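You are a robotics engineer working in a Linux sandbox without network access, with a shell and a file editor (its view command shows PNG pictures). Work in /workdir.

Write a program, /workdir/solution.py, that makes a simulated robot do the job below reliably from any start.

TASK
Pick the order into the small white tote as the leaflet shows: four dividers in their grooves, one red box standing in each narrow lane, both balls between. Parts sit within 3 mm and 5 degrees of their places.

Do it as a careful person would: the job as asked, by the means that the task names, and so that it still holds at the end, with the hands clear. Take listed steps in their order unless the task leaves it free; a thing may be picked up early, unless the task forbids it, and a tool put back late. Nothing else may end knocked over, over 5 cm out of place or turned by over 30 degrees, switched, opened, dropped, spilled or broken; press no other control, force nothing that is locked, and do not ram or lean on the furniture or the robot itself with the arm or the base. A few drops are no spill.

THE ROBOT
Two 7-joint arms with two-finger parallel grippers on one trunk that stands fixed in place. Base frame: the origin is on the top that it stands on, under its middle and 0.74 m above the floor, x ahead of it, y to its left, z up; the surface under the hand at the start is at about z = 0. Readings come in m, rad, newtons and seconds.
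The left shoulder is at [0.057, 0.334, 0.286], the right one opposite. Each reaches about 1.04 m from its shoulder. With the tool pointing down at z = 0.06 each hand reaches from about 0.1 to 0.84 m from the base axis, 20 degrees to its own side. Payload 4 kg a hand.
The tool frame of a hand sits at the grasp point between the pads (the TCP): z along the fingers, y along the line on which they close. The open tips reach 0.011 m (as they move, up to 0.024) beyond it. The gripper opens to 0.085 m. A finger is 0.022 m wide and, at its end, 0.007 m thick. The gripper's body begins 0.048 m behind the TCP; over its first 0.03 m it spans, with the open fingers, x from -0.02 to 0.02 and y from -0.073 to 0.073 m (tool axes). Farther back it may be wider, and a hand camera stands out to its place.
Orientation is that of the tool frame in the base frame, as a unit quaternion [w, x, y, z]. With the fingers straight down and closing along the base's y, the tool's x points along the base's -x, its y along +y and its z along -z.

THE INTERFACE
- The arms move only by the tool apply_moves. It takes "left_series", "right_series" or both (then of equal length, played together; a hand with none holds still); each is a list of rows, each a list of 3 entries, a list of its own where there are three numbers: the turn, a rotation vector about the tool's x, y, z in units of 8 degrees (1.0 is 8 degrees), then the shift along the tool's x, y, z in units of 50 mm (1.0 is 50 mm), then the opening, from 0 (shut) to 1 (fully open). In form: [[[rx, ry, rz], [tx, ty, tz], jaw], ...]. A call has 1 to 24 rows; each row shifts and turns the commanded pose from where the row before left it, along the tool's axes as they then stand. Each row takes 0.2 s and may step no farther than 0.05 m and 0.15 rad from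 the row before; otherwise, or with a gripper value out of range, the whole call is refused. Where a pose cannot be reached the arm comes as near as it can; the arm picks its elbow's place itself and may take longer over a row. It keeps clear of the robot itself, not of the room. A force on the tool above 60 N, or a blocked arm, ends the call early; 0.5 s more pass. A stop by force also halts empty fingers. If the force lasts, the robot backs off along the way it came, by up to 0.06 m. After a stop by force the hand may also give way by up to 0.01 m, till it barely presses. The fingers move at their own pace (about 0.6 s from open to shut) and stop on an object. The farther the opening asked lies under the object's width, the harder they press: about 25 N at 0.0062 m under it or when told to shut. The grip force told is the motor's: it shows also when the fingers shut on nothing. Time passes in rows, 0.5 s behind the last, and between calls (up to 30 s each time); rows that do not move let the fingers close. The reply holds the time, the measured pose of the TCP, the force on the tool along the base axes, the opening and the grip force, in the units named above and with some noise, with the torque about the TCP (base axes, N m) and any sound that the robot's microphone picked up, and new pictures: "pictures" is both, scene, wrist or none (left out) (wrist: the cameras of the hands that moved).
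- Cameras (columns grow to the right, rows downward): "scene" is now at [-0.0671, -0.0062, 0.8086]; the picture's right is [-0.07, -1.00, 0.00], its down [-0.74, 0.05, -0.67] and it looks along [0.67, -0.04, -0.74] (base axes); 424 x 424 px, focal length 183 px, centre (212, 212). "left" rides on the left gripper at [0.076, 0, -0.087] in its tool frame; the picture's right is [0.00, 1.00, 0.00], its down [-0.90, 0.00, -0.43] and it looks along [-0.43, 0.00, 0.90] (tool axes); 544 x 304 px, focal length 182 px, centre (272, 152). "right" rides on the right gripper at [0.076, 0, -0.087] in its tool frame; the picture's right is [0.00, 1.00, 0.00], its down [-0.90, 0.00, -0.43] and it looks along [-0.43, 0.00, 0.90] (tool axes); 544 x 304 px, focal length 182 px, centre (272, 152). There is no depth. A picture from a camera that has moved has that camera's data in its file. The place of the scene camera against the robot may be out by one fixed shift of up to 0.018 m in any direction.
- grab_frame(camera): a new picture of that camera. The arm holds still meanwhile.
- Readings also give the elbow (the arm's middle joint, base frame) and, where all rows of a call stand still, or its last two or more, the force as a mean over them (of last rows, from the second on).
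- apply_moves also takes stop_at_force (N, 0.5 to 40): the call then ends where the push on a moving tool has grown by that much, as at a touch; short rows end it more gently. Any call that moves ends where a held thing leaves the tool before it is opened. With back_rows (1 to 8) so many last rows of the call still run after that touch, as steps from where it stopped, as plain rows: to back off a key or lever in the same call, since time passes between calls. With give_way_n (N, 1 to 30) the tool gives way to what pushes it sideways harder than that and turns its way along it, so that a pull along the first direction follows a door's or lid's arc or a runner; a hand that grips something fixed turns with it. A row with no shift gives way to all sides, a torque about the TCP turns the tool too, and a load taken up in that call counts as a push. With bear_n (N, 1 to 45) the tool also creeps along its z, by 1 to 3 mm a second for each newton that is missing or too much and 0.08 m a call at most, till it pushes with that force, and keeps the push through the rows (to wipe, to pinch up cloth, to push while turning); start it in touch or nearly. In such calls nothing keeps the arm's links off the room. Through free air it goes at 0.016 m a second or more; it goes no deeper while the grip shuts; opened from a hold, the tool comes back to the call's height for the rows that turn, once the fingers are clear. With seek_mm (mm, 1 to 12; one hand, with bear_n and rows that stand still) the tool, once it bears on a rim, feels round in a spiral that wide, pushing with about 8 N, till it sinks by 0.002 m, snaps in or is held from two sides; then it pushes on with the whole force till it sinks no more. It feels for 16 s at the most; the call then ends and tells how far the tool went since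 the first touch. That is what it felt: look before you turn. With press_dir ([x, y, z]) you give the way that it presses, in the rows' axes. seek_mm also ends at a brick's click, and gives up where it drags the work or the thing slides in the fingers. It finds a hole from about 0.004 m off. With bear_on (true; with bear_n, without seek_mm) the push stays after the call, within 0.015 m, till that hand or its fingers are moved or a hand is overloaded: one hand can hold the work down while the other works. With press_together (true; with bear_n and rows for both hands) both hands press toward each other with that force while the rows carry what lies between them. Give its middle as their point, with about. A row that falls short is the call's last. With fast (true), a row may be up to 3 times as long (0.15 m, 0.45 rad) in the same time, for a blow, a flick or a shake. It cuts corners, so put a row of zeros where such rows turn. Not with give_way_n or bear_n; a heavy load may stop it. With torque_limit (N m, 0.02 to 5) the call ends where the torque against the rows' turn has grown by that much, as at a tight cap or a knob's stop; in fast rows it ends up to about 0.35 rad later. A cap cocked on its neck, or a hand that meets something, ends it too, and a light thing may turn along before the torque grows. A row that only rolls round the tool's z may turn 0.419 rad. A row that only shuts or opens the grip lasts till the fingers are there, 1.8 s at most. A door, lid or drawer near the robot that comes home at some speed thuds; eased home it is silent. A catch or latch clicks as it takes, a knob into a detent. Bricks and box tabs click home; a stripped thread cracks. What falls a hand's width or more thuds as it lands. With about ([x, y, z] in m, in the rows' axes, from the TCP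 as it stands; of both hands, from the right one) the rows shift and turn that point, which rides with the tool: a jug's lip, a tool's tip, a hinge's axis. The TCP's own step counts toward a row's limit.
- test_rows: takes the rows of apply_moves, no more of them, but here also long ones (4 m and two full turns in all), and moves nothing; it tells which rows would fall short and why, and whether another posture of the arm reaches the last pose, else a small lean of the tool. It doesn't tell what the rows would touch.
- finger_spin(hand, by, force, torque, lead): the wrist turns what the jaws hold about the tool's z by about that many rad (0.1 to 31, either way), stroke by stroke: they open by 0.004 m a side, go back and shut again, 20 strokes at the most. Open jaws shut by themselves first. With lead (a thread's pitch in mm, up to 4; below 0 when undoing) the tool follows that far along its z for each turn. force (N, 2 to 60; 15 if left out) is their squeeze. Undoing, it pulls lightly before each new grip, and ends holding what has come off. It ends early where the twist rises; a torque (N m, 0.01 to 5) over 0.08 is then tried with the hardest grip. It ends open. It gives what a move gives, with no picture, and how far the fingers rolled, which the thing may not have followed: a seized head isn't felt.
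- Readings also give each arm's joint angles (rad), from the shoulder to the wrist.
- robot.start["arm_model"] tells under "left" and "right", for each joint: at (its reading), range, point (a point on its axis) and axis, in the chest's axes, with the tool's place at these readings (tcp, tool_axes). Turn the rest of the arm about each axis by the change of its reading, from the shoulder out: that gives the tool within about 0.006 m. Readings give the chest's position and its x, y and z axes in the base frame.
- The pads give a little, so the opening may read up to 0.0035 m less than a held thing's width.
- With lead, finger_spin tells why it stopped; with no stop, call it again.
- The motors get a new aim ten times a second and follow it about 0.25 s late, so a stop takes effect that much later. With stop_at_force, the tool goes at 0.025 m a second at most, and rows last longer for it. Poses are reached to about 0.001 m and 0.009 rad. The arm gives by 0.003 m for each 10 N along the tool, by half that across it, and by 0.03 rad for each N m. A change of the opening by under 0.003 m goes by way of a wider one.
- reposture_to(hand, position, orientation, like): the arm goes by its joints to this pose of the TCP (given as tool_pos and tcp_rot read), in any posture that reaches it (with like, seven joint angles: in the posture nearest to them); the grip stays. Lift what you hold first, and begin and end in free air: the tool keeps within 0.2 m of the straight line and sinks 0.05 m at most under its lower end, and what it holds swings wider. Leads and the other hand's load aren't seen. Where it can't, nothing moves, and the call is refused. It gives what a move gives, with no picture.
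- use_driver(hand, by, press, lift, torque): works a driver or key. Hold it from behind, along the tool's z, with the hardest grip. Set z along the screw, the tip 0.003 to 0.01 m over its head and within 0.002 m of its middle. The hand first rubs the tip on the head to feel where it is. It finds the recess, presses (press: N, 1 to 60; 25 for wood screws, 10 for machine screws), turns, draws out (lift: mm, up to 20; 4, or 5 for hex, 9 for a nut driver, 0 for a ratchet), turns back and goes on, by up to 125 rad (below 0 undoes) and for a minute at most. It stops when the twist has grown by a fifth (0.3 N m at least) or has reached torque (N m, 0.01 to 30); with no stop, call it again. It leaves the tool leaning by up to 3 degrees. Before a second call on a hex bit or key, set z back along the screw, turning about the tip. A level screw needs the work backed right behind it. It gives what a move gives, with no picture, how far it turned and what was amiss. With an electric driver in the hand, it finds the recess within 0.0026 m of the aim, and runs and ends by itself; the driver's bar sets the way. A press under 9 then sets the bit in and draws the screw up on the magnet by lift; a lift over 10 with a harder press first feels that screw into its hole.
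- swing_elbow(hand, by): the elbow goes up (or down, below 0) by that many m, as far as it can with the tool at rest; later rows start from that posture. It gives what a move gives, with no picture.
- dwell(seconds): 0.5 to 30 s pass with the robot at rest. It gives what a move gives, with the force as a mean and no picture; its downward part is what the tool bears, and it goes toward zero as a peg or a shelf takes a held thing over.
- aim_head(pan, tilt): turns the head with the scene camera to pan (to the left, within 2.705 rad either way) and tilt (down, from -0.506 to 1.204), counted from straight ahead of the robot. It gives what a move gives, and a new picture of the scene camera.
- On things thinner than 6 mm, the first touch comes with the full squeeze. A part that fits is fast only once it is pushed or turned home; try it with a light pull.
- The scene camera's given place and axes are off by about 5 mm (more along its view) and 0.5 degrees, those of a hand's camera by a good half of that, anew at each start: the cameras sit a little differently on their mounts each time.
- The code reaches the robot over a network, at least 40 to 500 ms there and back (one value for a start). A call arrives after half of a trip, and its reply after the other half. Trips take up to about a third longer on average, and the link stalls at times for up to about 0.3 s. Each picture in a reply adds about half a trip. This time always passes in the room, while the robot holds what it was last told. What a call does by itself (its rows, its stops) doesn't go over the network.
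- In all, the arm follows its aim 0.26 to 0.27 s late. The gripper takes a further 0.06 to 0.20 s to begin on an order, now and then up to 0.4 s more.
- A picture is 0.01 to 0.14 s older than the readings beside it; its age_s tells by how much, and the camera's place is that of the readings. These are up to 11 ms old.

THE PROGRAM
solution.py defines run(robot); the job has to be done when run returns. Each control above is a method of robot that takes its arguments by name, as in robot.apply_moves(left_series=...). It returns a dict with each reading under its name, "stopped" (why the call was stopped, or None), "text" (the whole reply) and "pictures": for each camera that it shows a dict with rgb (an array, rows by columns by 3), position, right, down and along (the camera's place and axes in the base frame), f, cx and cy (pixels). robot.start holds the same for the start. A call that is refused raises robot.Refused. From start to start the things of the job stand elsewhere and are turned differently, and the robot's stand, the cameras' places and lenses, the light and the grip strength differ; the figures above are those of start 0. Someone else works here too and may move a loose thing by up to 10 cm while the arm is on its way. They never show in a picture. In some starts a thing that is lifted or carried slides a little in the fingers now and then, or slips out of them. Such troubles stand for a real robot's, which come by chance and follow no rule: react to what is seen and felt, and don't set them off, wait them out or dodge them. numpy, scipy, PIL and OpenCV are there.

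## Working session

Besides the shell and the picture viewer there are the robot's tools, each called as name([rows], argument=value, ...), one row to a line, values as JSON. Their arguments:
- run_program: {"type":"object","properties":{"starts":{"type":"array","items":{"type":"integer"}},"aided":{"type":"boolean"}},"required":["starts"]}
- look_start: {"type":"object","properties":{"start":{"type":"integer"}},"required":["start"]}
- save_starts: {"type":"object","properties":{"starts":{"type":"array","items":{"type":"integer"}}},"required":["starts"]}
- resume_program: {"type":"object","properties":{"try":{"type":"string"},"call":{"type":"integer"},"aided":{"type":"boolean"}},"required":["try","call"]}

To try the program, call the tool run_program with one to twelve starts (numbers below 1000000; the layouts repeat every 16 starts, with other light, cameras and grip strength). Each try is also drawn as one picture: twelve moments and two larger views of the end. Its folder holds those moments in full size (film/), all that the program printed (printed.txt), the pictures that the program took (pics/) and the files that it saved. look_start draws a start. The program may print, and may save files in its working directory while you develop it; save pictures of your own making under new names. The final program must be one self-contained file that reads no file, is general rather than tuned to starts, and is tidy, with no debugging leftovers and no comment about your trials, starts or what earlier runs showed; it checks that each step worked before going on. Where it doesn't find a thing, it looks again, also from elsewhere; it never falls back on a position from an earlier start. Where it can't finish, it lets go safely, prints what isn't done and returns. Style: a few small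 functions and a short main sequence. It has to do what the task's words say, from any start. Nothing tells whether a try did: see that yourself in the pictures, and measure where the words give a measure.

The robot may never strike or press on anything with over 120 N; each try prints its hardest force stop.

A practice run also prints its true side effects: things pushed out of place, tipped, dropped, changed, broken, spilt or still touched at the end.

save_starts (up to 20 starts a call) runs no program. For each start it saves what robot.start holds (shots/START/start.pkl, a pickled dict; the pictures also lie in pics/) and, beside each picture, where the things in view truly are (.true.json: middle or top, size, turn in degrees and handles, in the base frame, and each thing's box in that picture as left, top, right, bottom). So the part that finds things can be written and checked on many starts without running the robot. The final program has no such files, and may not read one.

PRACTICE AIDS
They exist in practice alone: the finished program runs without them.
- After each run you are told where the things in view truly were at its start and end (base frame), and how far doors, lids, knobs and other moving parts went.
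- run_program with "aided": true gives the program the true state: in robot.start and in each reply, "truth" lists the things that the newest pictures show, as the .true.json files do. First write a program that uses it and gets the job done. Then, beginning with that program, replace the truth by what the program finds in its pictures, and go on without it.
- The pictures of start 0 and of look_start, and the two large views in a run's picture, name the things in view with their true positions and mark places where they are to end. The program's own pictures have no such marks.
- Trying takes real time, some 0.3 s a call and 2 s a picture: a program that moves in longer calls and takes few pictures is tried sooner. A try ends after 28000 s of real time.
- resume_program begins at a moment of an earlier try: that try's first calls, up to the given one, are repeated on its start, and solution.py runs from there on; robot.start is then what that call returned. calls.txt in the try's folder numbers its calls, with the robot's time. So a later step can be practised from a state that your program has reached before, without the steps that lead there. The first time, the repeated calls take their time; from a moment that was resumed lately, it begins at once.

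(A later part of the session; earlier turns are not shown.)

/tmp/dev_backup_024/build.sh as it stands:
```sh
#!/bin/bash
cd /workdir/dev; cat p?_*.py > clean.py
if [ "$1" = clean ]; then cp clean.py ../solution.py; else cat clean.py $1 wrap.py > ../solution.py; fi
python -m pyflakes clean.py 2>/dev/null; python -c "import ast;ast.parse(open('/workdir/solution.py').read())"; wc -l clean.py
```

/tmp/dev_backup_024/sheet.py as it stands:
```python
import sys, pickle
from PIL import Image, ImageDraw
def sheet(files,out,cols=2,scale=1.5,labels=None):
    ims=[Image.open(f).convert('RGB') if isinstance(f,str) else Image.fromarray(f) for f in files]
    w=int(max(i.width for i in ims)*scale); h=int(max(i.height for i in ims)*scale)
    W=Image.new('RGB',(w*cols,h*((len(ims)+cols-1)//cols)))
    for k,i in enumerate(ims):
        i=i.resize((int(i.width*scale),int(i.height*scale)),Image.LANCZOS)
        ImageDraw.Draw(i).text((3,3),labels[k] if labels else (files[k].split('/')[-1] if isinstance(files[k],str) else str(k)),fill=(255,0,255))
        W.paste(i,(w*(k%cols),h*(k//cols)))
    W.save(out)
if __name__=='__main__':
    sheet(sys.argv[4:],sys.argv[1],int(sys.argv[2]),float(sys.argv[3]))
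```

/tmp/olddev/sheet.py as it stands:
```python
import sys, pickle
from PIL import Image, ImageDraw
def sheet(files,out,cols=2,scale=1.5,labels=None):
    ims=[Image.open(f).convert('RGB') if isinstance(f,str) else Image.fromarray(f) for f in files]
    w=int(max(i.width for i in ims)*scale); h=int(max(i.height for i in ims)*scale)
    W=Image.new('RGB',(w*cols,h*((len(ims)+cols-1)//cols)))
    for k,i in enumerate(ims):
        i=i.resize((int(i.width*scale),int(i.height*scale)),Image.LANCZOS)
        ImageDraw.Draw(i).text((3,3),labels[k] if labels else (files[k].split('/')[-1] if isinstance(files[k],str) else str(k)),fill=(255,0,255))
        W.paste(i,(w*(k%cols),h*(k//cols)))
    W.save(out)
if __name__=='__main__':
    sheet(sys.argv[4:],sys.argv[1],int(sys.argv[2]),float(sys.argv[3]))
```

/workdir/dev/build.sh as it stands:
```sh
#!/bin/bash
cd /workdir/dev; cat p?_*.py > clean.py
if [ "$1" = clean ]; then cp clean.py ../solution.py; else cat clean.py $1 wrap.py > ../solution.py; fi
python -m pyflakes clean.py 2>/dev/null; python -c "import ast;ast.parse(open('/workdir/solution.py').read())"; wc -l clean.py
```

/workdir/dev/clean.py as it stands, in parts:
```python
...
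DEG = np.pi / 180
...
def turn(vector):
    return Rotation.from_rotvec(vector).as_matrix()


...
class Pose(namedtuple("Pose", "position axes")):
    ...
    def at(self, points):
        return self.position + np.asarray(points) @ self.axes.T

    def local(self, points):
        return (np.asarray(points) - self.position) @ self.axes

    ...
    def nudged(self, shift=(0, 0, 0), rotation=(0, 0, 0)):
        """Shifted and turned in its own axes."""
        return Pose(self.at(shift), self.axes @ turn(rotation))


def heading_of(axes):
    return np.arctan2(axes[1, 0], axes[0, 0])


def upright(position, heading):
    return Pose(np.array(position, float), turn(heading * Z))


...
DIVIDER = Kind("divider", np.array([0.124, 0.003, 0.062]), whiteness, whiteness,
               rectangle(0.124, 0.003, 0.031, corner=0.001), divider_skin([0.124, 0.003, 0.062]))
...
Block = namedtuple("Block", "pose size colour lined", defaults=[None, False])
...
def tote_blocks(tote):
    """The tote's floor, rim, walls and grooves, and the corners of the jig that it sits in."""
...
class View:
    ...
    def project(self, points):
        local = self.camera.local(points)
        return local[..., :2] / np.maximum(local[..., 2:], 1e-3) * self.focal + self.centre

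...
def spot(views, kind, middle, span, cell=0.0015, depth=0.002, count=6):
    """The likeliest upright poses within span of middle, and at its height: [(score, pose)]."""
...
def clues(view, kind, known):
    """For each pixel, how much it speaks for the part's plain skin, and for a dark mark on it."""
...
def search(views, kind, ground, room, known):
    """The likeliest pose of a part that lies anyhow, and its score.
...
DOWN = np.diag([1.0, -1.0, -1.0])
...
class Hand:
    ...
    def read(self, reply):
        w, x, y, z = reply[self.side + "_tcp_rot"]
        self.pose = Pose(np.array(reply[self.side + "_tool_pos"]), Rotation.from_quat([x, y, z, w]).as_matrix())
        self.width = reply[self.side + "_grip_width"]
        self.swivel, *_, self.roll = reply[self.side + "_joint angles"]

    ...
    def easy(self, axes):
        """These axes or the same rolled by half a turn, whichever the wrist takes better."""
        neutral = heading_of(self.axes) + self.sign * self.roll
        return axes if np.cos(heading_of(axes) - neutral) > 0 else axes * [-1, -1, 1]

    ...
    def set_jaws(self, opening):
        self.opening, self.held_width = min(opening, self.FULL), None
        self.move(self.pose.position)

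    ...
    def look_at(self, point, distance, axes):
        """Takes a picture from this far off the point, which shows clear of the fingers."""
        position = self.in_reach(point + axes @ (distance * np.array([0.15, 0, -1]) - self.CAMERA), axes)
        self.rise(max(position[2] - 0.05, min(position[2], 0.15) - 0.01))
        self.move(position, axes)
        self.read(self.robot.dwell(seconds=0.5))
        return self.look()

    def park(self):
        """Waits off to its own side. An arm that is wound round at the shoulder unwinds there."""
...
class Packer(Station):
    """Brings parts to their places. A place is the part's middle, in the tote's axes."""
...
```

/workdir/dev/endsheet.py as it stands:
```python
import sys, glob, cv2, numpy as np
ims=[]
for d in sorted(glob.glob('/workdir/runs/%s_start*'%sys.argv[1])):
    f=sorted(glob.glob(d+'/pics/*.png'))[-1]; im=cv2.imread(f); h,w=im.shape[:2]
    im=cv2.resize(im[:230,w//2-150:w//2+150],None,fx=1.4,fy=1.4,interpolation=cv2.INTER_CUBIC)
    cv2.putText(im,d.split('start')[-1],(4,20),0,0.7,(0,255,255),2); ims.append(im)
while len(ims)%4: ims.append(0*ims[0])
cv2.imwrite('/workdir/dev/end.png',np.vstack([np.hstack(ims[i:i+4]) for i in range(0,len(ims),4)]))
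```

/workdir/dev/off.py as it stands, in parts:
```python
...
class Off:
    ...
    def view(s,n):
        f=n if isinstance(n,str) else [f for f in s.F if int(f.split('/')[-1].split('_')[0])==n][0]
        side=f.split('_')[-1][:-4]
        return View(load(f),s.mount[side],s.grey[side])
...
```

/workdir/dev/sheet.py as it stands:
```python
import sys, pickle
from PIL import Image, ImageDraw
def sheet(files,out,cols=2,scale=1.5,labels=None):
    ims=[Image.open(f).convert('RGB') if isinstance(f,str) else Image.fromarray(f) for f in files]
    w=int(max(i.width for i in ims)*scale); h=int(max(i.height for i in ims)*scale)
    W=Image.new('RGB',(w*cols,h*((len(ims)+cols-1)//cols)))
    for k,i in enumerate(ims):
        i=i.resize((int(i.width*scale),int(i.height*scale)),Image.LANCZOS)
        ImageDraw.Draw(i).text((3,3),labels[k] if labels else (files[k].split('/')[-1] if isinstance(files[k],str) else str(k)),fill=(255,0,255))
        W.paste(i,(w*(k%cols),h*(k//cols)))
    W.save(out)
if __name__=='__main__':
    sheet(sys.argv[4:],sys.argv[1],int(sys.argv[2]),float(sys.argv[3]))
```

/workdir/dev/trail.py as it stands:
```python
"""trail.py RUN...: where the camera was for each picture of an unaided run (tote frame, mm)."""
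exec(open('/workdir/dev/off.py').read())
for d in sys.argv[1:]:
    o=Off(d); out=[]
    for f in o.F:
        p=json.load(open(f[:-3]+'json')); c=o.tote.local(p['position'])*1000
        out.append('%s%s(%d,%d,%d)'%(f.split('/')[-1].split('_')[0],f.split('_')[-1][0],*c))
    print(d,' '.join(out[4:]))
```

View /workdir/runs/040_start141/film.png

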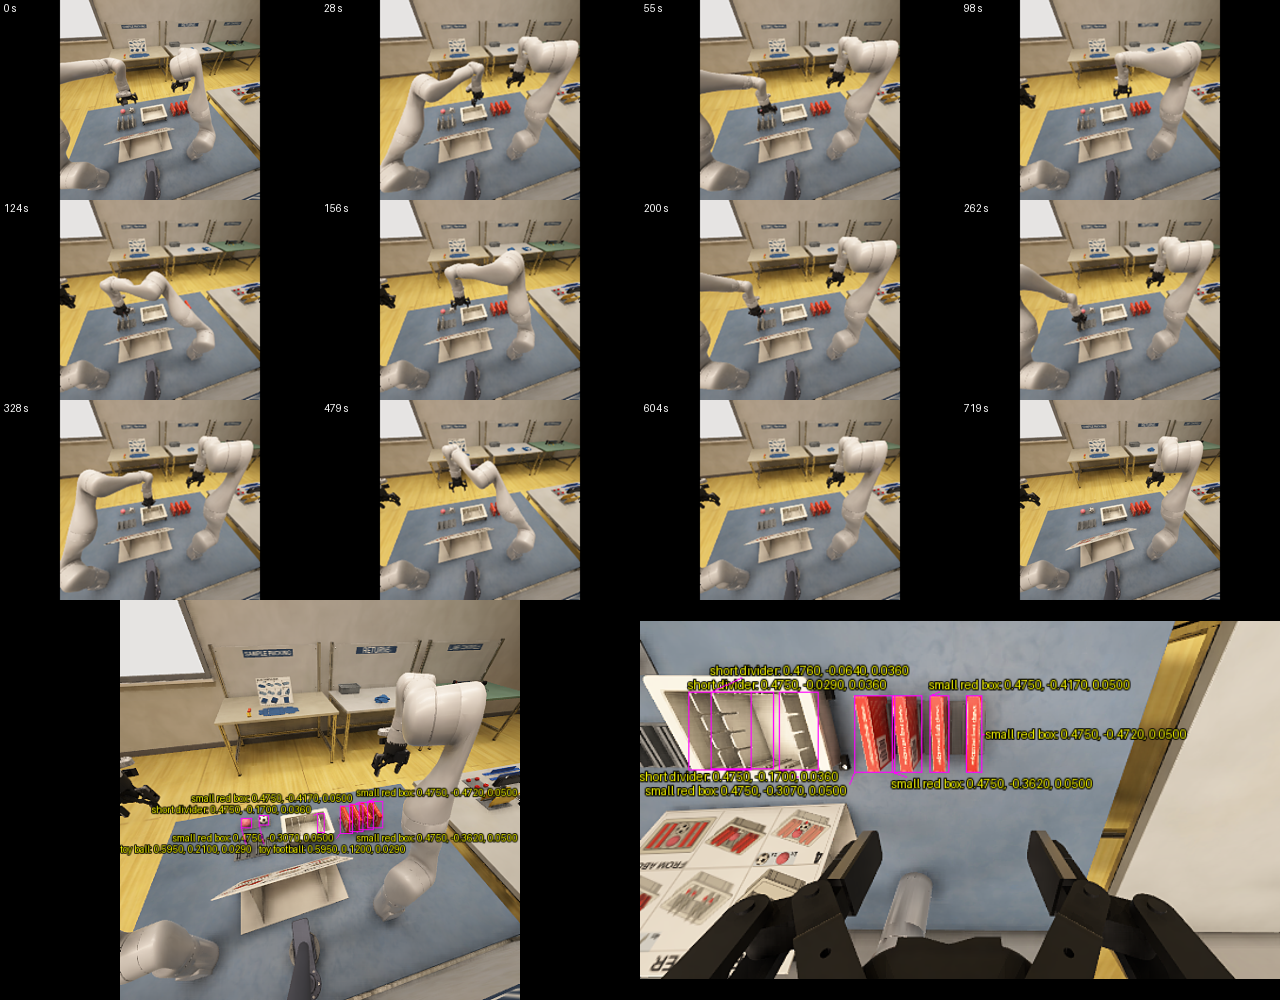

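```bash
cd /workdir && P=runs/040_start141/pics; python dev/sheet.py dev/s1.png 3 0.95 $P/086_right.png $P/102_right.png $P/108_right.png $P/111_right.png $P/114_right.png $P/123_left.png $P/126_left.png $P/129_left.png $P/164_left.png $P/171_left.png $P/235_left.png $P/254_left.png; sed -n '72,88p' runs/040_start141/calls.txt | tr '\n' ';'
```

```text
72 127.7 s apply_moves;73 128.7 s apply_moves;74 131.5 s apply_moves;75 132.5 s apply_moves;76 133.9 s apply_moves;77 136.1 s apply_moves;78 138.7 s apply_moves;79 139.6 s apply_moves;80 140.8 s apply_moves;81 142.1 s dwell;82 142.4 s grab_frame;83 144.4 s apply_moves;84 145.4 s apply_moves;85 147.3 s apply_moves;86 148.6 s dwell;87 148.9 s grab_frame;88 150.7 s apply_moves;
```

View /workdir/dev/s1.png

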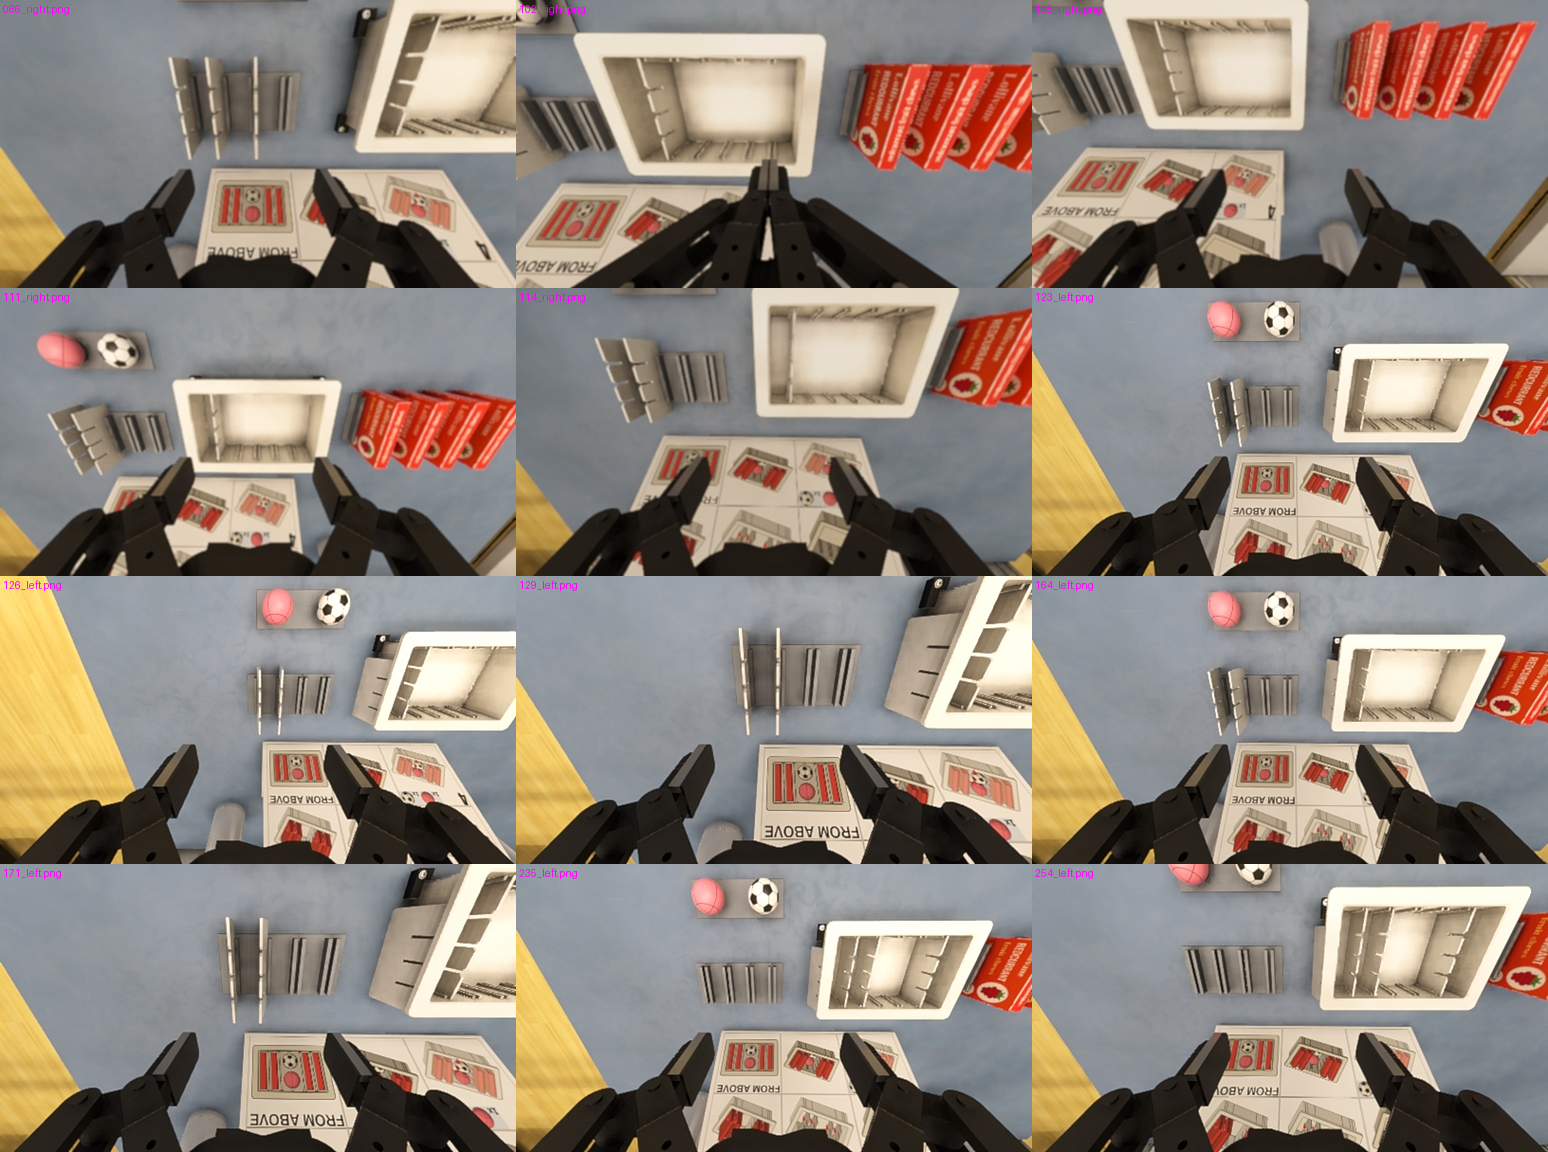

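```bash
cd /workdir
cat > dev/probe.py <<'E'

def run(robot):
    p = Packer(robot); p.tote = upright([0.475, -0.1, 0], 0)
    h = p.hands[0]; p.hands[1].park(); h.set_jaws(0.085)
    for y, d, lean in ((0.3, 0.2, 0), (0.13, 0.22, 35)):
        h.look_at(p.tote.at([0, y, 0.03]), d, h.easy(turn(-lean * DEG * X) @ DOWN))
        for t in robot.grab_frame(camera="left")["truth"]:
            if "divider" in t["name"] or "tote" in t["name"]: print({k: v for k, v in t.items() if k != "box"})
E
cat dev/clean.py dev/probe.py > solution.py; grep -n "grab_frame" runs/040_start141/calls.txt | sed -n '28,36p'
cat > dev/t141.py <<'E'
exec(open('/workdir/dev/off.py').read())
o=Off('040_start141')
known=tote_blocks(o.tote)+[Block(o.tote.nudged((0,y,.036)),DIVIDER.size,whiteness,True) for y in (.07,-.07,.035)]+o.known()[-1:]
ims=[]
for n in (243,246,249,254,257,260):
    v=o.view(n); c=clues(v,DIVIDER,known); m=v.project(o.tote.at([0,.13,.03]))
    a=np.uint8(np.dstack([c[...,1]*255,(c[...,0].clip(-1,1)+1)*127,(c[...,0].clip(-1,1)+1)*127]))
    ims.append(np.vstack([cv2.resize(cv2.getRectSubPix(i,(110,150),tuple(map(float,m))),None,fx=2.5,fy=2.5) for i in (np.uint8(v.rgb*255),a)]))
cv2.imwrite('/workdir/dev/s2.png',np.hstack(ims)[...,::-1])
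V=[o.view(n) for n in (254,257,260)]
for g,room in (((0.03,0.27),(0.14,0.15,0.03)),((0,0.125),(0.03,0.015,0.005))):
    p,s=search(V,DIVIDER,o.tote.nudged([*g,0]),room,known); print(o.tote.local(p.position),p.axes[:,2],round(s,3))
E
python dev/t141.py
```

```text
142:142 252.4 s grab_frame
154:154 271.4 s grab_frame
168:168 298.0 s grab_frame
173:173 308.5 s grab_frame
182:182 324.8 s grab_frame
194:194 349.2 s grab_frame
200:200 360.6 s grab_frame
203:203 364.7 s grab_frame
207:207 372.2 s grab_frame
[0.153 0.257 0.037] [-0.031  0.039  0.999] -0.006
[-0.026  0.11   0.056] [-0.533 -0.442 -0.722] -0.033
```

View /workdir/dev/s2.png

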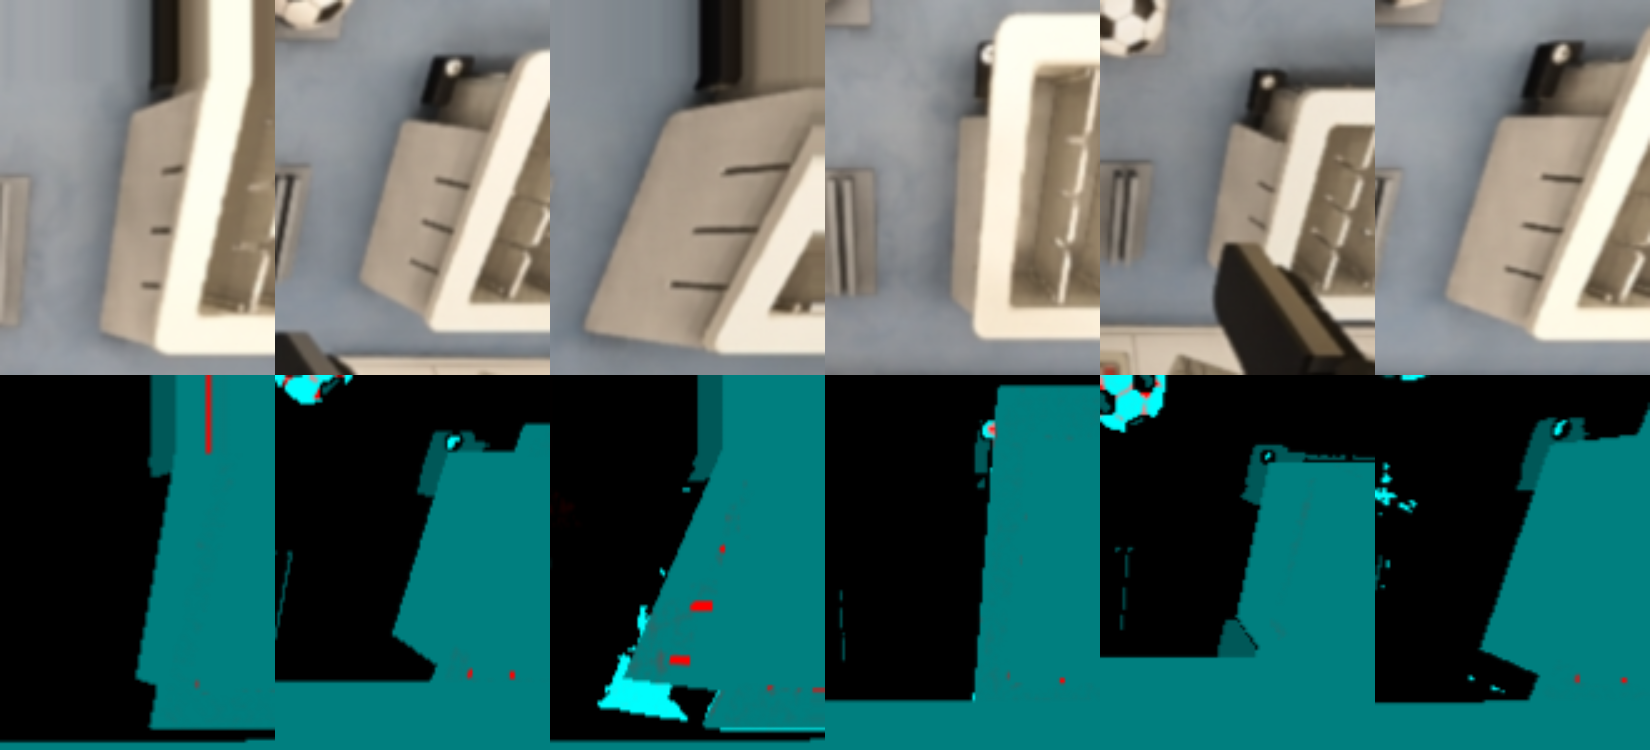

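resume_program(try="040_start141", call=194, aided=true)

```text
start 141: the program ran to its end; ended at 368 s after 11 calls; force stops 0; side effects: none; picture: runs/041_start141/film.png
truly, at the start (base frame, m): short divider middle [0.44, 0.109, 0.036], turned 90.0 degrees; short divider middle [0.44, 0.151, 0.036], turned 90.0 degrees; short divider middle [0.44, 0.199, 0.036], turned 90.0 degrees; short divider middle [0.44, 0.241, 0.036], turned 90.0 degrees; small red box middle [0.475, -0.472, 0.05], turned -180.0 degrees; small red box middle [0.475, -0.417, 0.05], turned -180.0 degrees; small red box middle [0.475, -0.362, 0.05], turned -180.0 degrees; small red box middle [0.475, -0.307, 0.05], turned -180.0 degrees; toy football middle [0.595, 0.12, 0.029], turned 100.0 degrees; toy ball middle [0.595, 0.21, 0.029], turned 100.0 degrees; leaflet middle [0.224, 0.022, 0.133], turned 89.0 degrees; small order tote middle [0.475, -0.1, 0.038], turned 90.0 degrees
truly, at the end (base frame, m): short divider middle [0.476, -0.028, 0.036], turned 90.0 degrees; short divider middle [0.46, 0.062, 0.005], turned 98.0 degrees; short divider middle [0.476, -0.168, 0.036], turned 90.0 degrees; short divider middle [0.476, -0.063, 0.036], turned 90.0 degrees; small red box middle [0.475, -0.472, 0.05], turned -180.0 degrees; small red box middle [0.475, -0.417, 0.05], turned -180.0 degrees; small red box middle [0.475, -0.362, 0.05], turned -180.0 degrees; small red box middle [0.475, -0.307, 0.05], turned -180.0 degrees; leaflet middle [0.224, 0.022, 0.133], turned 89.0 degrees; small order tote middle [0.475, -0.099, 0.038], turned 90.0 degrees
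{'name': 'short divider', 'centre': [0.476, -0.028, 0.036], 'size': [0.003, 0.124, 0.062], 'yaw': 90.0, 'tilt': 0, 'foot_top_z': [0.005, 0.067]}
{'name': 'short divider', 'centre': [0.46, 0.062, 0.005], 'size': [0.003, 0.124, 0.062], 'yaw': 98.0, 'tilt': 84, 'foot_top_z': [0.0, 0.009]}
{'name': 'short divider', 'centre': [0.476, -0.168, 0.036], 'size': [0.003, 0.124, 0.062], 'yaw': 90.0, 'tilt': 0, 'foot_top_z': [0.005, 0.067]}
{'name': 'short divider', 'centre': [0.476, -0.063, 0.036], 'size': [0.003, 0.124, 0.062], 'yaw': 90.0, 'tilt': 0, 'foot_top_z': [0.005, 0.067]}
{'name': 'small order tote', 'centre': [0.475, -0.099, 0.038], 'size': [0.247, 0.166, 0.075], 'yaw': 90.0, 'tilt': 0, 'foot_top_z': [0.0, 0.075]}
{'name': 'short divider', 'centre': [0.476, -0.028, 0.036], 'size': [0.003, 0.124, 0.062], 'yaw': 90.0, 'tilt': 0, 'foot_top_z': [0.005, 0.067]}
{'name': 'short divider', 'centre': [0.46, 0.062, 0.005], 'size': [0.003, 0.124, 0.062], 'yaw': 98.0, 'tilt': 84, 'foot_top_z': [0.0, 0.009]}
{'name': 'short divider', 'centre': [0.476, -0.168, 0.036], 'size': [0.003, 0.124, 0.062], 'yaw': 90.0, 'tilt': 0, 'foot_top_z': [0.005, 0.067]}
{'name': 'short divider', 'centre': [0.476, -0.063, 0.036], 'size': [0.003, 0.124, 0.062], 'yaw': 90.0, 'tilt': 0, 'foot_top_z': [0.005, 0.067]}
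{'name': 'small order tote', 'centre': [0.475, -0.099, 0.038], 'size': [0.247, 0.166, 0.075], 'yaw': 90.0, 'tilt': 0, 'foot_top_z': [0.0, 0.075]}
```

```bash
cd /workdir && dev/build.sh clean >/dev/null; python dev/verify.py 040_start; python dev/endsheet.py 040; python dev/trail.py 040_start136 040_start139 040_start140 040_start142 040_start144 040_start146 | sed 's/([-0-9]*,/(/g'
```

```text
129 d+0.3 d+0.8 d+0.6 d+0.2 b0.7 b0.8 b0.9 b1.6
136 d+0.2 d-0.7 d+0.5 d+0.0 b1.2 b0.4 b1.9 b0.4
137 d+0.2 d+0.2 b1.2 b0.1 b1.4 b1.0
138 d-0.2 d+0.4 d-0.1 d-0.1 b1.4 b0.6 b0.7 b0.9
139 d+0.9 d+0.4 d+0.3 d+0.1 b1.2 b1.7 b1.3 b0.8
140 d+0.6 d+0.4 d+0.1 d-0.1 b1.7 b0.6 b2.0 b1.7
141 d+0.1 d+0.5 d+0.3
142 d-1.1 d+0.2 d+0.3 d-0.6 b1.5 b1.7 b1.4 b1.3
143 d-0.3 d+0.7 d-0.5 d+0.6 b1.1 b1.0 b1.7 b1.2
144 d+0.7 d+0.5 d+0.4 d-0.2 b0.4 b1.0 b1.9 b1.0
145 d-1.0 d-0.8 d-0.9 d-0.7 b0.6 b0.8 b0.4 b0.4
146 d+0.8 d+0.1 d-0.2 d+0.8 b1.8 b0.5 b0.7 b0.6
040_start136 029l(190,366) 032l(332,366) 036l(211,267) 049l(67,258) 062l(67,266) 065l(247,266) 078l(-73,257) 097r(-81,375) 101r(-28,316) 105r(34,313) 108r(58,276) 112r(-70,267) 118l(301,270) 127l(32,258) 139l(32,266) 142l(338,270) 153l(-38,258) 168r(-34,269) 175l(200,380) 178l(339,375) 185r(-345,378) 188r(-198,379) 191r(-209,296) 202r(88,300) 216l(86,295) 222r(-265,294) 233r(51,300) 248l(49,296) 254r(-316,292) 265r(-54,300) 276r(-54,294) 280r(-372,294) 290r(-90,299) 301r(-88,295) 307l(169,332) 311l(267,329) 314l(364,328) 319l(331,250) 322l(269,253) 325l(210,247) 336l(0,237) 348r(-9,246) 351r(7,245) 368r(-12,248) 372r(11,244) 378l(169,332) 381l(264,331) 385l(370,327) 389l(418,249) 392l(355,251) 395l(300,249) 406l(-2,237) 421r(-9,247) 424r(8,244) 429l(84,296) 432l(52,295) 438r(-53,294) 441r(-88,295) 445r(-12,247) 448r(9,244) 454l(-12,246) 458l(7,244)
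040_start139 030l(220,365) 034l(361,367) 038l(206,265) 052l(70,265) 058l(-99,331) 062l(0,329) 066l(99,331) 071l(201,365) 075l(335,365) 078l(201,266) 093l(71,259) 106l(70,266) 109l(250,266) 120l(-69,261) 137r(-79,373) 140r(-24,318) 144r(42,314) 147r(64,274) 150r(-68,265) 156l(303,266) 170l(35,259) 181l(34,266) 184l(339,264) 195l(-34,259) 212r(-35,269) 219l(203,377) 222l(337,381) 229r(-342,382) 232r(-197,381) 235r(-209,295) 247r(86,301) 261l(88,293) 267r(-265,298) 278r(52,297) 292l(55,293) 306l(52,292) 312r(-323,296) 323r(-50,301) 337r(-49,295) 340r(-375,296) 350r(-86,296) 364r(-85,295) 371l(170,330) 374l(270,328) 377l(369,330) 382l(330,250) 385l(268,248) 388l(209,249) 401l(0,236) 411l(-9,244) 415l(10,244) 420l(168,328) 423l(269,331) 426l(372,329) 431l(419,248) 434l(359,250) 437l(299,248) 450l(0,236) 461l(-9,243) 464l(11,245) 468l(88,294) 471l(54,295) 476r(-52,297) 479r(-88,296) 485l(-8,244) 488l(10,245) 493l(-8,245) 496l(12,244)
040_start140 028l(204,363) 031l(349,367) 035l(209,265) 049l(67,256) 065l(69,266) 069l(243,268) 084l(-70,258) 101r(-79,377) 105r(-29,314) 109r(38,317) 112r(60,275) 116r(-68,267) 122l(299,266) 133l(31,259) 149l(34,267) 152l(339,267) 163l(-33,259) 177r(-33,267) 184l(201,383) 187l(336,378) 193r(-338,380) 197r(-199,381) 200r(-207,296) 212r(92,299) 229l(90,295) 234r(-264,295) 251l(54,294) 256l(-39,316) 259l(37,321) 263l(-96,331) 266l(0,327) 270l(102,329) 277r(-340,382) 280r(-201,379) 283r(-259,293) 294r(53,294) 309l(53,296) 314r(-323,295) 324r(-55,297) 338r(-51,295) 341r(-376,296) 350r(-86,299) 364r(-85,294) 370l(172,331) 373l(269,326) 377l(372,333) 382l(327,247) 385l(269,251) 388l(209,247) 400l(-2,234) 414l(-8,244) 418l(11,242) 423l(171,330) 426l(269,330) 429l(367,328) 434l(418,251) 437l(359,246) 440l(302,250) 451l(2,233) 462l(-7,244) 465l(11,244) 470l(89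,295) 473l(54,294) 478r(-52,297) 481r(-86,295) 487l(-9,242) 490l(10,244) 495l(-9,245) 498l(11,246)
040_start142 032l(200,365) 035l(338,366) 040l(210,267) 053l(71,255) 069l(68,266) 072l(247,267) 086l(-69,256) 101l(-72,265) 107l(194,366) 110l(340,362) 114l(300,268) 127l(31,248) 141l(33,265) 145l(337,265) 156l(-36,258) 172l(-34,266) 177l(195,379) 181l(336,380) 188r(-80,374) 191r(-28,316) 194r(36,314) 198r(61,273) 203r(-339,380) 206r(-201,381) 212l(-206,294) 224l(86,299) 235l(87,295) 241r(-267,292) 252r(55,297) 270l(53,294) 275r(-323,295) 287r(-51,296) 303l(-56,293) 309r(-368,297) 320r(-86,302) 336l(-84,290) 341l(165,332) 344l(271,330) 347l(369,324) 352l(326,251) 355l(266,248) 358l(205,250) 370l(1,234) 380l(-11,242) 384l(11,246) 389l(172,330) 392l(267,326) 395l(367,333) 400l(419,249) 403l(356,247) 406l(297,249) 417l(0,234) 429l(-10,243) 432l(6,245) 436l(84,292) 439l(52,294) 442l(-53,296) 445l(-90,295) 449l(-7,242) 452l(8,245) 456l(-9,244) 460l(9,243)
040_start144 029l(220,365) 032l(363,367) 036l(212,265) 051l(71,258) 063l(69,265) 066l(248,268) 079l(-69,259) 098r(-79,372) 102r(-26,315) 106r(35,316) 109r(60,276) 113r(-69,267) 119l(301,266) 129l(35,258) 141l(35,265) 144l(341,266) 156l(-34,258) 164l(-33,259) 172l(-33,257) 181l(-35,259) 186l(-35,259) 208r(-34,263) 215l(-100,332) 218l(0,327) 221l(100,329) 226l(199,364) 229l(340,368) 232l(122,267) 254l(200,363) 257l(341,365) 261l(25,330) 265l(123,328) 268l(224,328) 273l(168,330) 276l(266,329) 279l(373,331) 286r(-368,328) 289r(-271,331) 292r(-170,328) 297r(-99,331) 300r(-10,329) 303r(100,330) 308r(145,249) 311r(78,250) 314r(50,251) 331r(-155,367) 345r(-34,261) 357r(-33,268) 363l(201,378) 366l(340,382) 373r(-340,382) 376r(-200,380) 379r(-208,293) 387r(88,299) 401l(89,294) 406r(-266,295) 415r(51,301) 429l(52,294) 435r(-322,296) 443r(-51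,299) 457r(-51,296) 461r(-373,295) 470r(-84,297) 482r(-85,296) 489l(170,329) 492l(268,327) 495l(372,333) 499l(330,248) 502l(270,249) 506l(209,252) 515l(1,236) 527l(-7,244) 530l(9,245) 535l(173,332) 538l(267,325) 541l(370,330) 546l(420,249) 549l(361,252) 552l(298,248) 562l(0,235) 575l(-8,244) 578l(12,244) 582l(86,294) 585l(52,295) 590r(-51,293) 593r(-86,294) 597r(-12,245) 600r(10,245) 607l(-8,248) 610l(10,243)
040_start146 029l(216,365) 032l(354,363) 036l(212,268) 048l(69,257) 062l(69,265) 065l(252,266) 085r(-80,378) 089r(-29,314) 093r(36,314) 096r(58,275) 100r(-69,267) 107l(-101,332) 111l(1,327) 114l(98,329) 119l(200,365) 122l(342,365) 126l(248,267) 142r(-70,267) 149l(-100,327) 152l(-1,330) 155l(102,330) 160l(199,367) 163l(340,366) 166l(302,267) 178l(-71,258) 192r(-71,266) 198l(342,268) 210l(34,260) 220l(35,266) 225l(198,365) 228l(341,366) 233l(242,329) 236l(341,330) 239l(442,329) 244l(303,250) 247l(241,246) 250l(184,250) 268l(199,365) 271l(340,366) 276l(52,328) 279l(150,330) 282l(251,329) 287l(263,249) 290l(203,249) 293l(144,251) 312r(-187,375) 325r(-37,263) 337l(-34,266) 342l(197,378) 346l(339,380) 352r(-341,381) 355r(-199,380) 358r(-210,294) 372l(86,294) 376l(-40,316) 379l(37,321) 383l(-101,329) 386l(0,330) 389l(98,329) 396r(-341,381) 399r(-201,380) 402r(-207,297) 410r(88,299) 422l(87,292) 427r(-266,296) 440r(53,298) 450l(54,294) 456r(-322,295) 465r(-53,299) 473r(-52,294) 476r(-374,294) 485r(-89,301) 495r(-89,294) 501l(168,331) 504l(266,327) 507l(369,330) 512l(325,250) 515l(270,250) 518l(210,247) 526l(-1,237) 536l(-10,244) 539l(10,244) 544l(169,329) 547l(266,331) 550l(369,329) 555l(419,251) 558l(359,247) 561l(299,250) 571l(0,234) 581l(-10,245) 584l(11,244) 588l(83,294) 591l(52,296) 596r(-52,296) 599r(-88,294) 605l(-11,242) 608l(9,246) 613l(-11,245) 616l(11,244)
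```

View /workdir/dev/end.png

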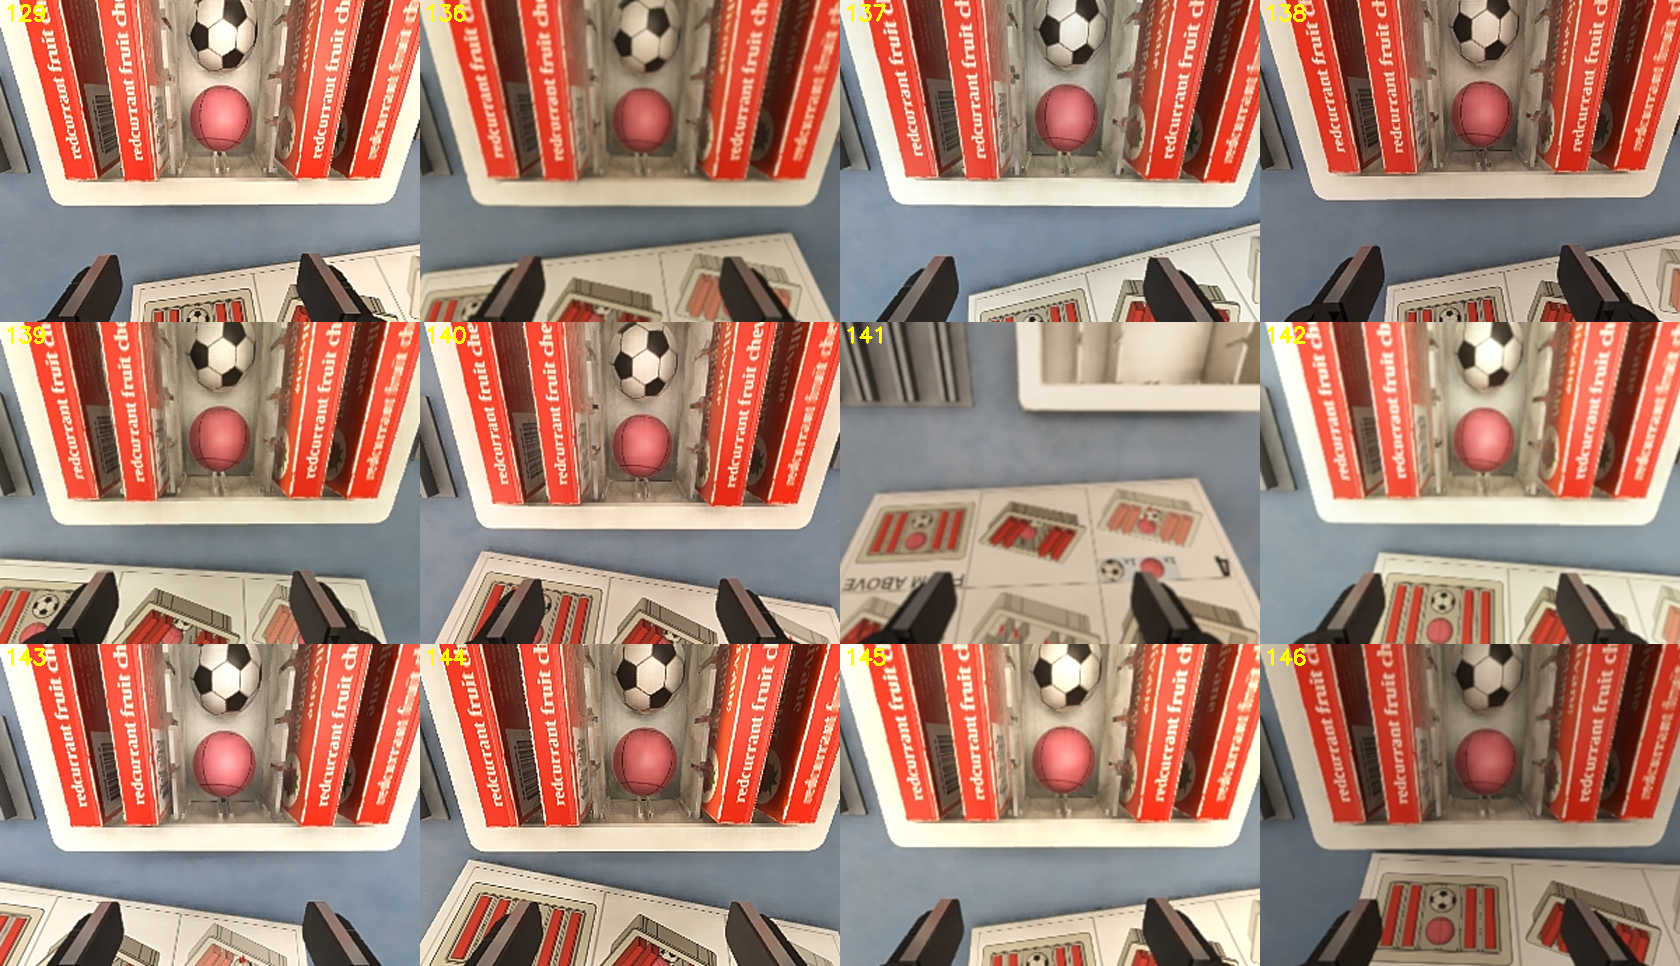

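```bash
cd /workdir && P=runs/040_start144/pics; Q=runs/040_start146/pics; python dev/sheet.py dev/s1.png 3 0.95 $P/129_left.png $P/144_left.png $P/156_left.png $P/164_left.png $P/186_left.png $P/229_left.png $P/232_left.png $P/300_right.png $P/331_right.png $Q/228_left.png $Q/290_left.png $Q/402_right.png
```

```text
(no output)
```

View /workdir/dev/s1.png

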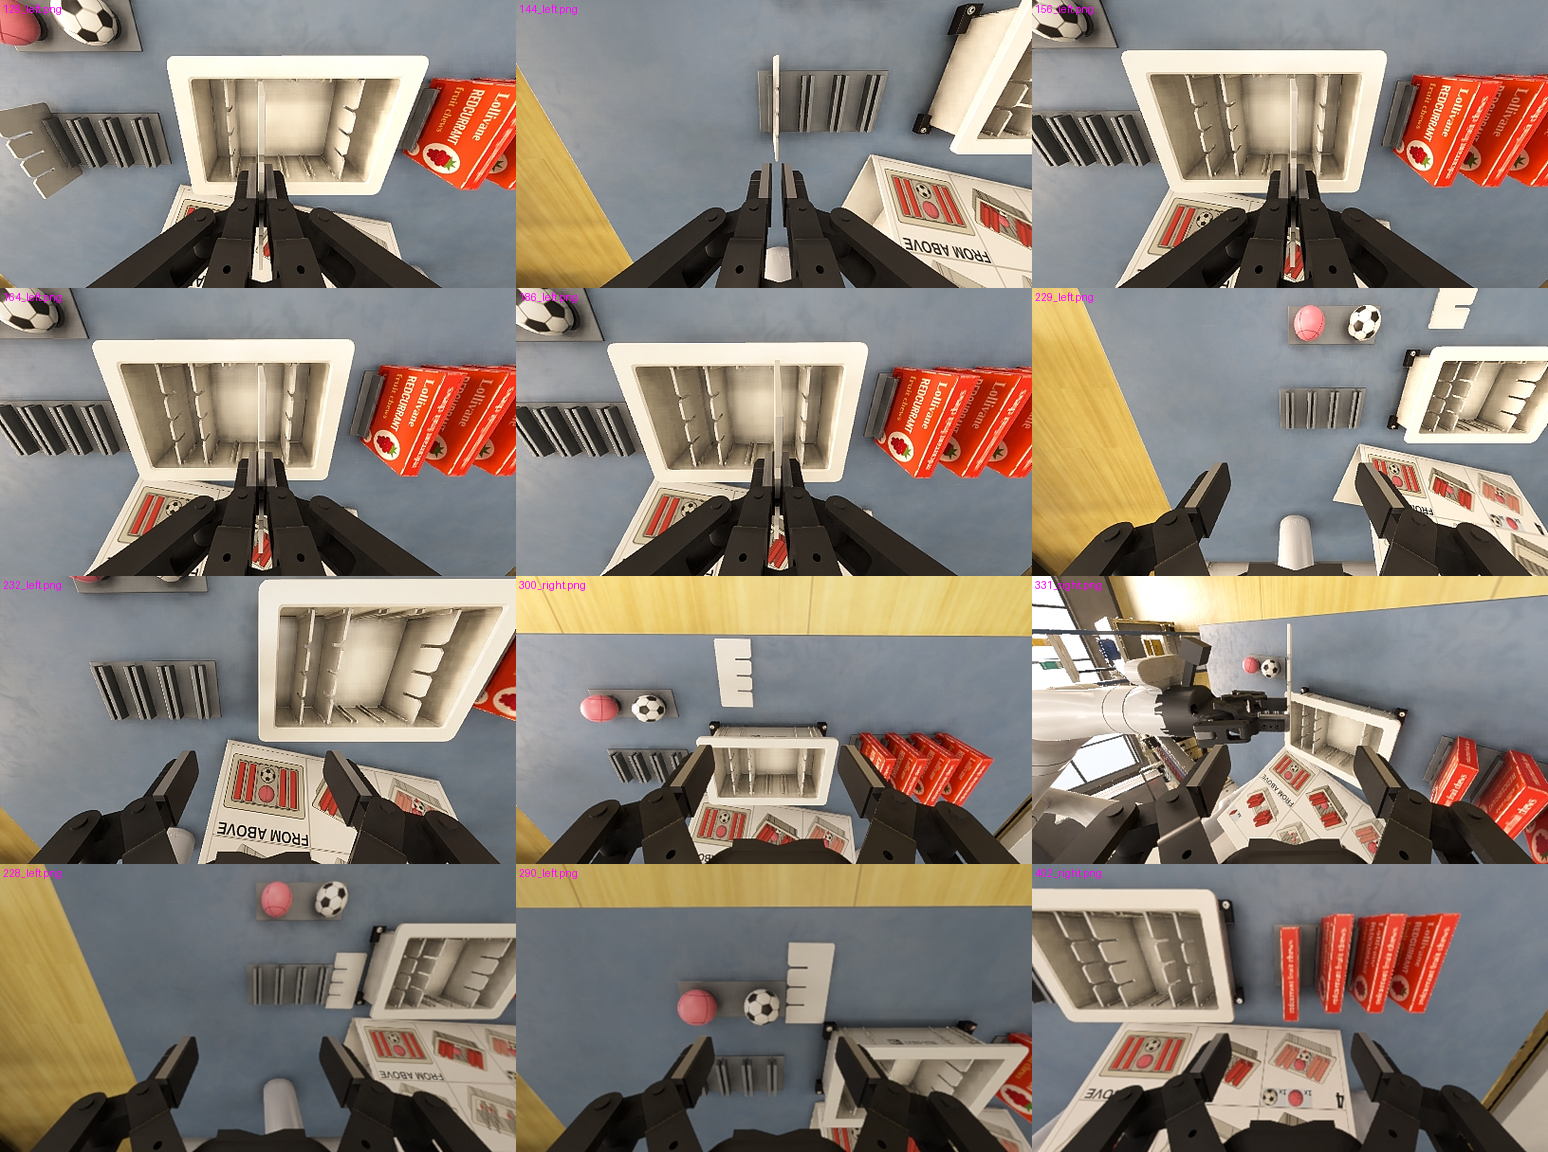

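```bash
cd /workdir
cat > dev/t_rim.py <<'E'
exec(open('/workdir/dev/off.py').read())
for d,pairs in (('040_start144',[(29,32),(226,229),(254,257)]),('040_start141',[(235,238)]),('040_start146',[(225,228),(268,271)]),('040_start142',[(32,35),(107,110)])):
    o=Off(d)
    for pair in pairs:
        V=[o.view(n) for n in pair]; r=spot(V,DIVIDER,o.tote.at([.03,.27,.036]),span=.24)
        print(d[-3:],pair,['%.2f(%d,%d,%d)'%(s,*(o.tote.local(p.position)[:2]*1000),heading_of(p.axes)/DEG) for s,p in r])
E
python dev/t_rim.py; sed -n '208,228p' runs/040_start144/calls.txt | tr '\n' ';'
```

```text
144 (29, 32) ['1.00(-35,211,0)', '1.00(-36,301,0)', '0.99(-36,340,0)', '0.99(-35,248,0)', '0.57(5,353,2)', '0.54(-40,364,0)']
144 (226, 229) ['0.86(0,70,0)', '0.78(-17,121,0)', '0.66(-1,34,0)', '0.56(-46,202,0)', '0.53(-48,337,0)', '0.53(-46,280,0)']
144 (254, 257) ['0.85(-1,70,0)', '0.72(-1,34,0)', '0.63(-109,125,76)', '0.56(-17,121,0)', '0.55(-48,338,178)', '0.54(-47,202,0)']
141 (235, 238) ['0.84(-1,71,0)', '0.68(-119,125,89)', '0.60(-140,260,89)', '0.57(-1,34,0)', '0.55(-48,337,0)', '0.53(-47,202,0)']
146 (225, 228) ['0.77(0,71,0)', '0.58(-1,35,0)', '0.54(-46,202,0)', '0.53(5,337,0)', '0.49(12,137,0)', '0.46(-2,104,0)']
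146 (268, 271) ['0.78(-1,71,0)', '0.56(-8,35,0)', '0.52(-48,337,0)', '0.50(-46,202,0)', '0.46(1,106,0)', '0.41(79,61,89)']
142 (32, 35) ['0.99(-34,247,0)', '0.99(-32,298,0)', '0.97(-34,208,0)', '0.96(-34,337,0)', '0.49(-170,78,22)', '0.47(-106,210,176)']
142 (107, 110) ['0.99(-34,337,0)', '0.98(-34,298,0)', '0.58(3,67,0)', '0.50(-18,117,0)', '0.50(-45,199,0)', '0.49(-46,249,0)']
208 313.0 s apply_moves;209 315.3 s apply_moves;210 316.2 s apply_moves;211 317.7 s apply_moves;212 318.6 s apply_moves;213 319.8 s apply_moves;214 321.2 s apply_moves;215 322.4 s apply_moves;216 323.6 s apply_moves;217 324.7 s dwell;218 324.7 s grab_frame;219 326.4 s apply_moves;220 327.4 s dwell;221 327.5 s grab_frame;222 331.5 s apply_moves;223 334.7 s apply_moves;224 335.8 s dwell;225 335.9 s grab_frame;226 338.1 s apply_moves;227 339.2 s dwell;228 339.3 s grab_frame;
```

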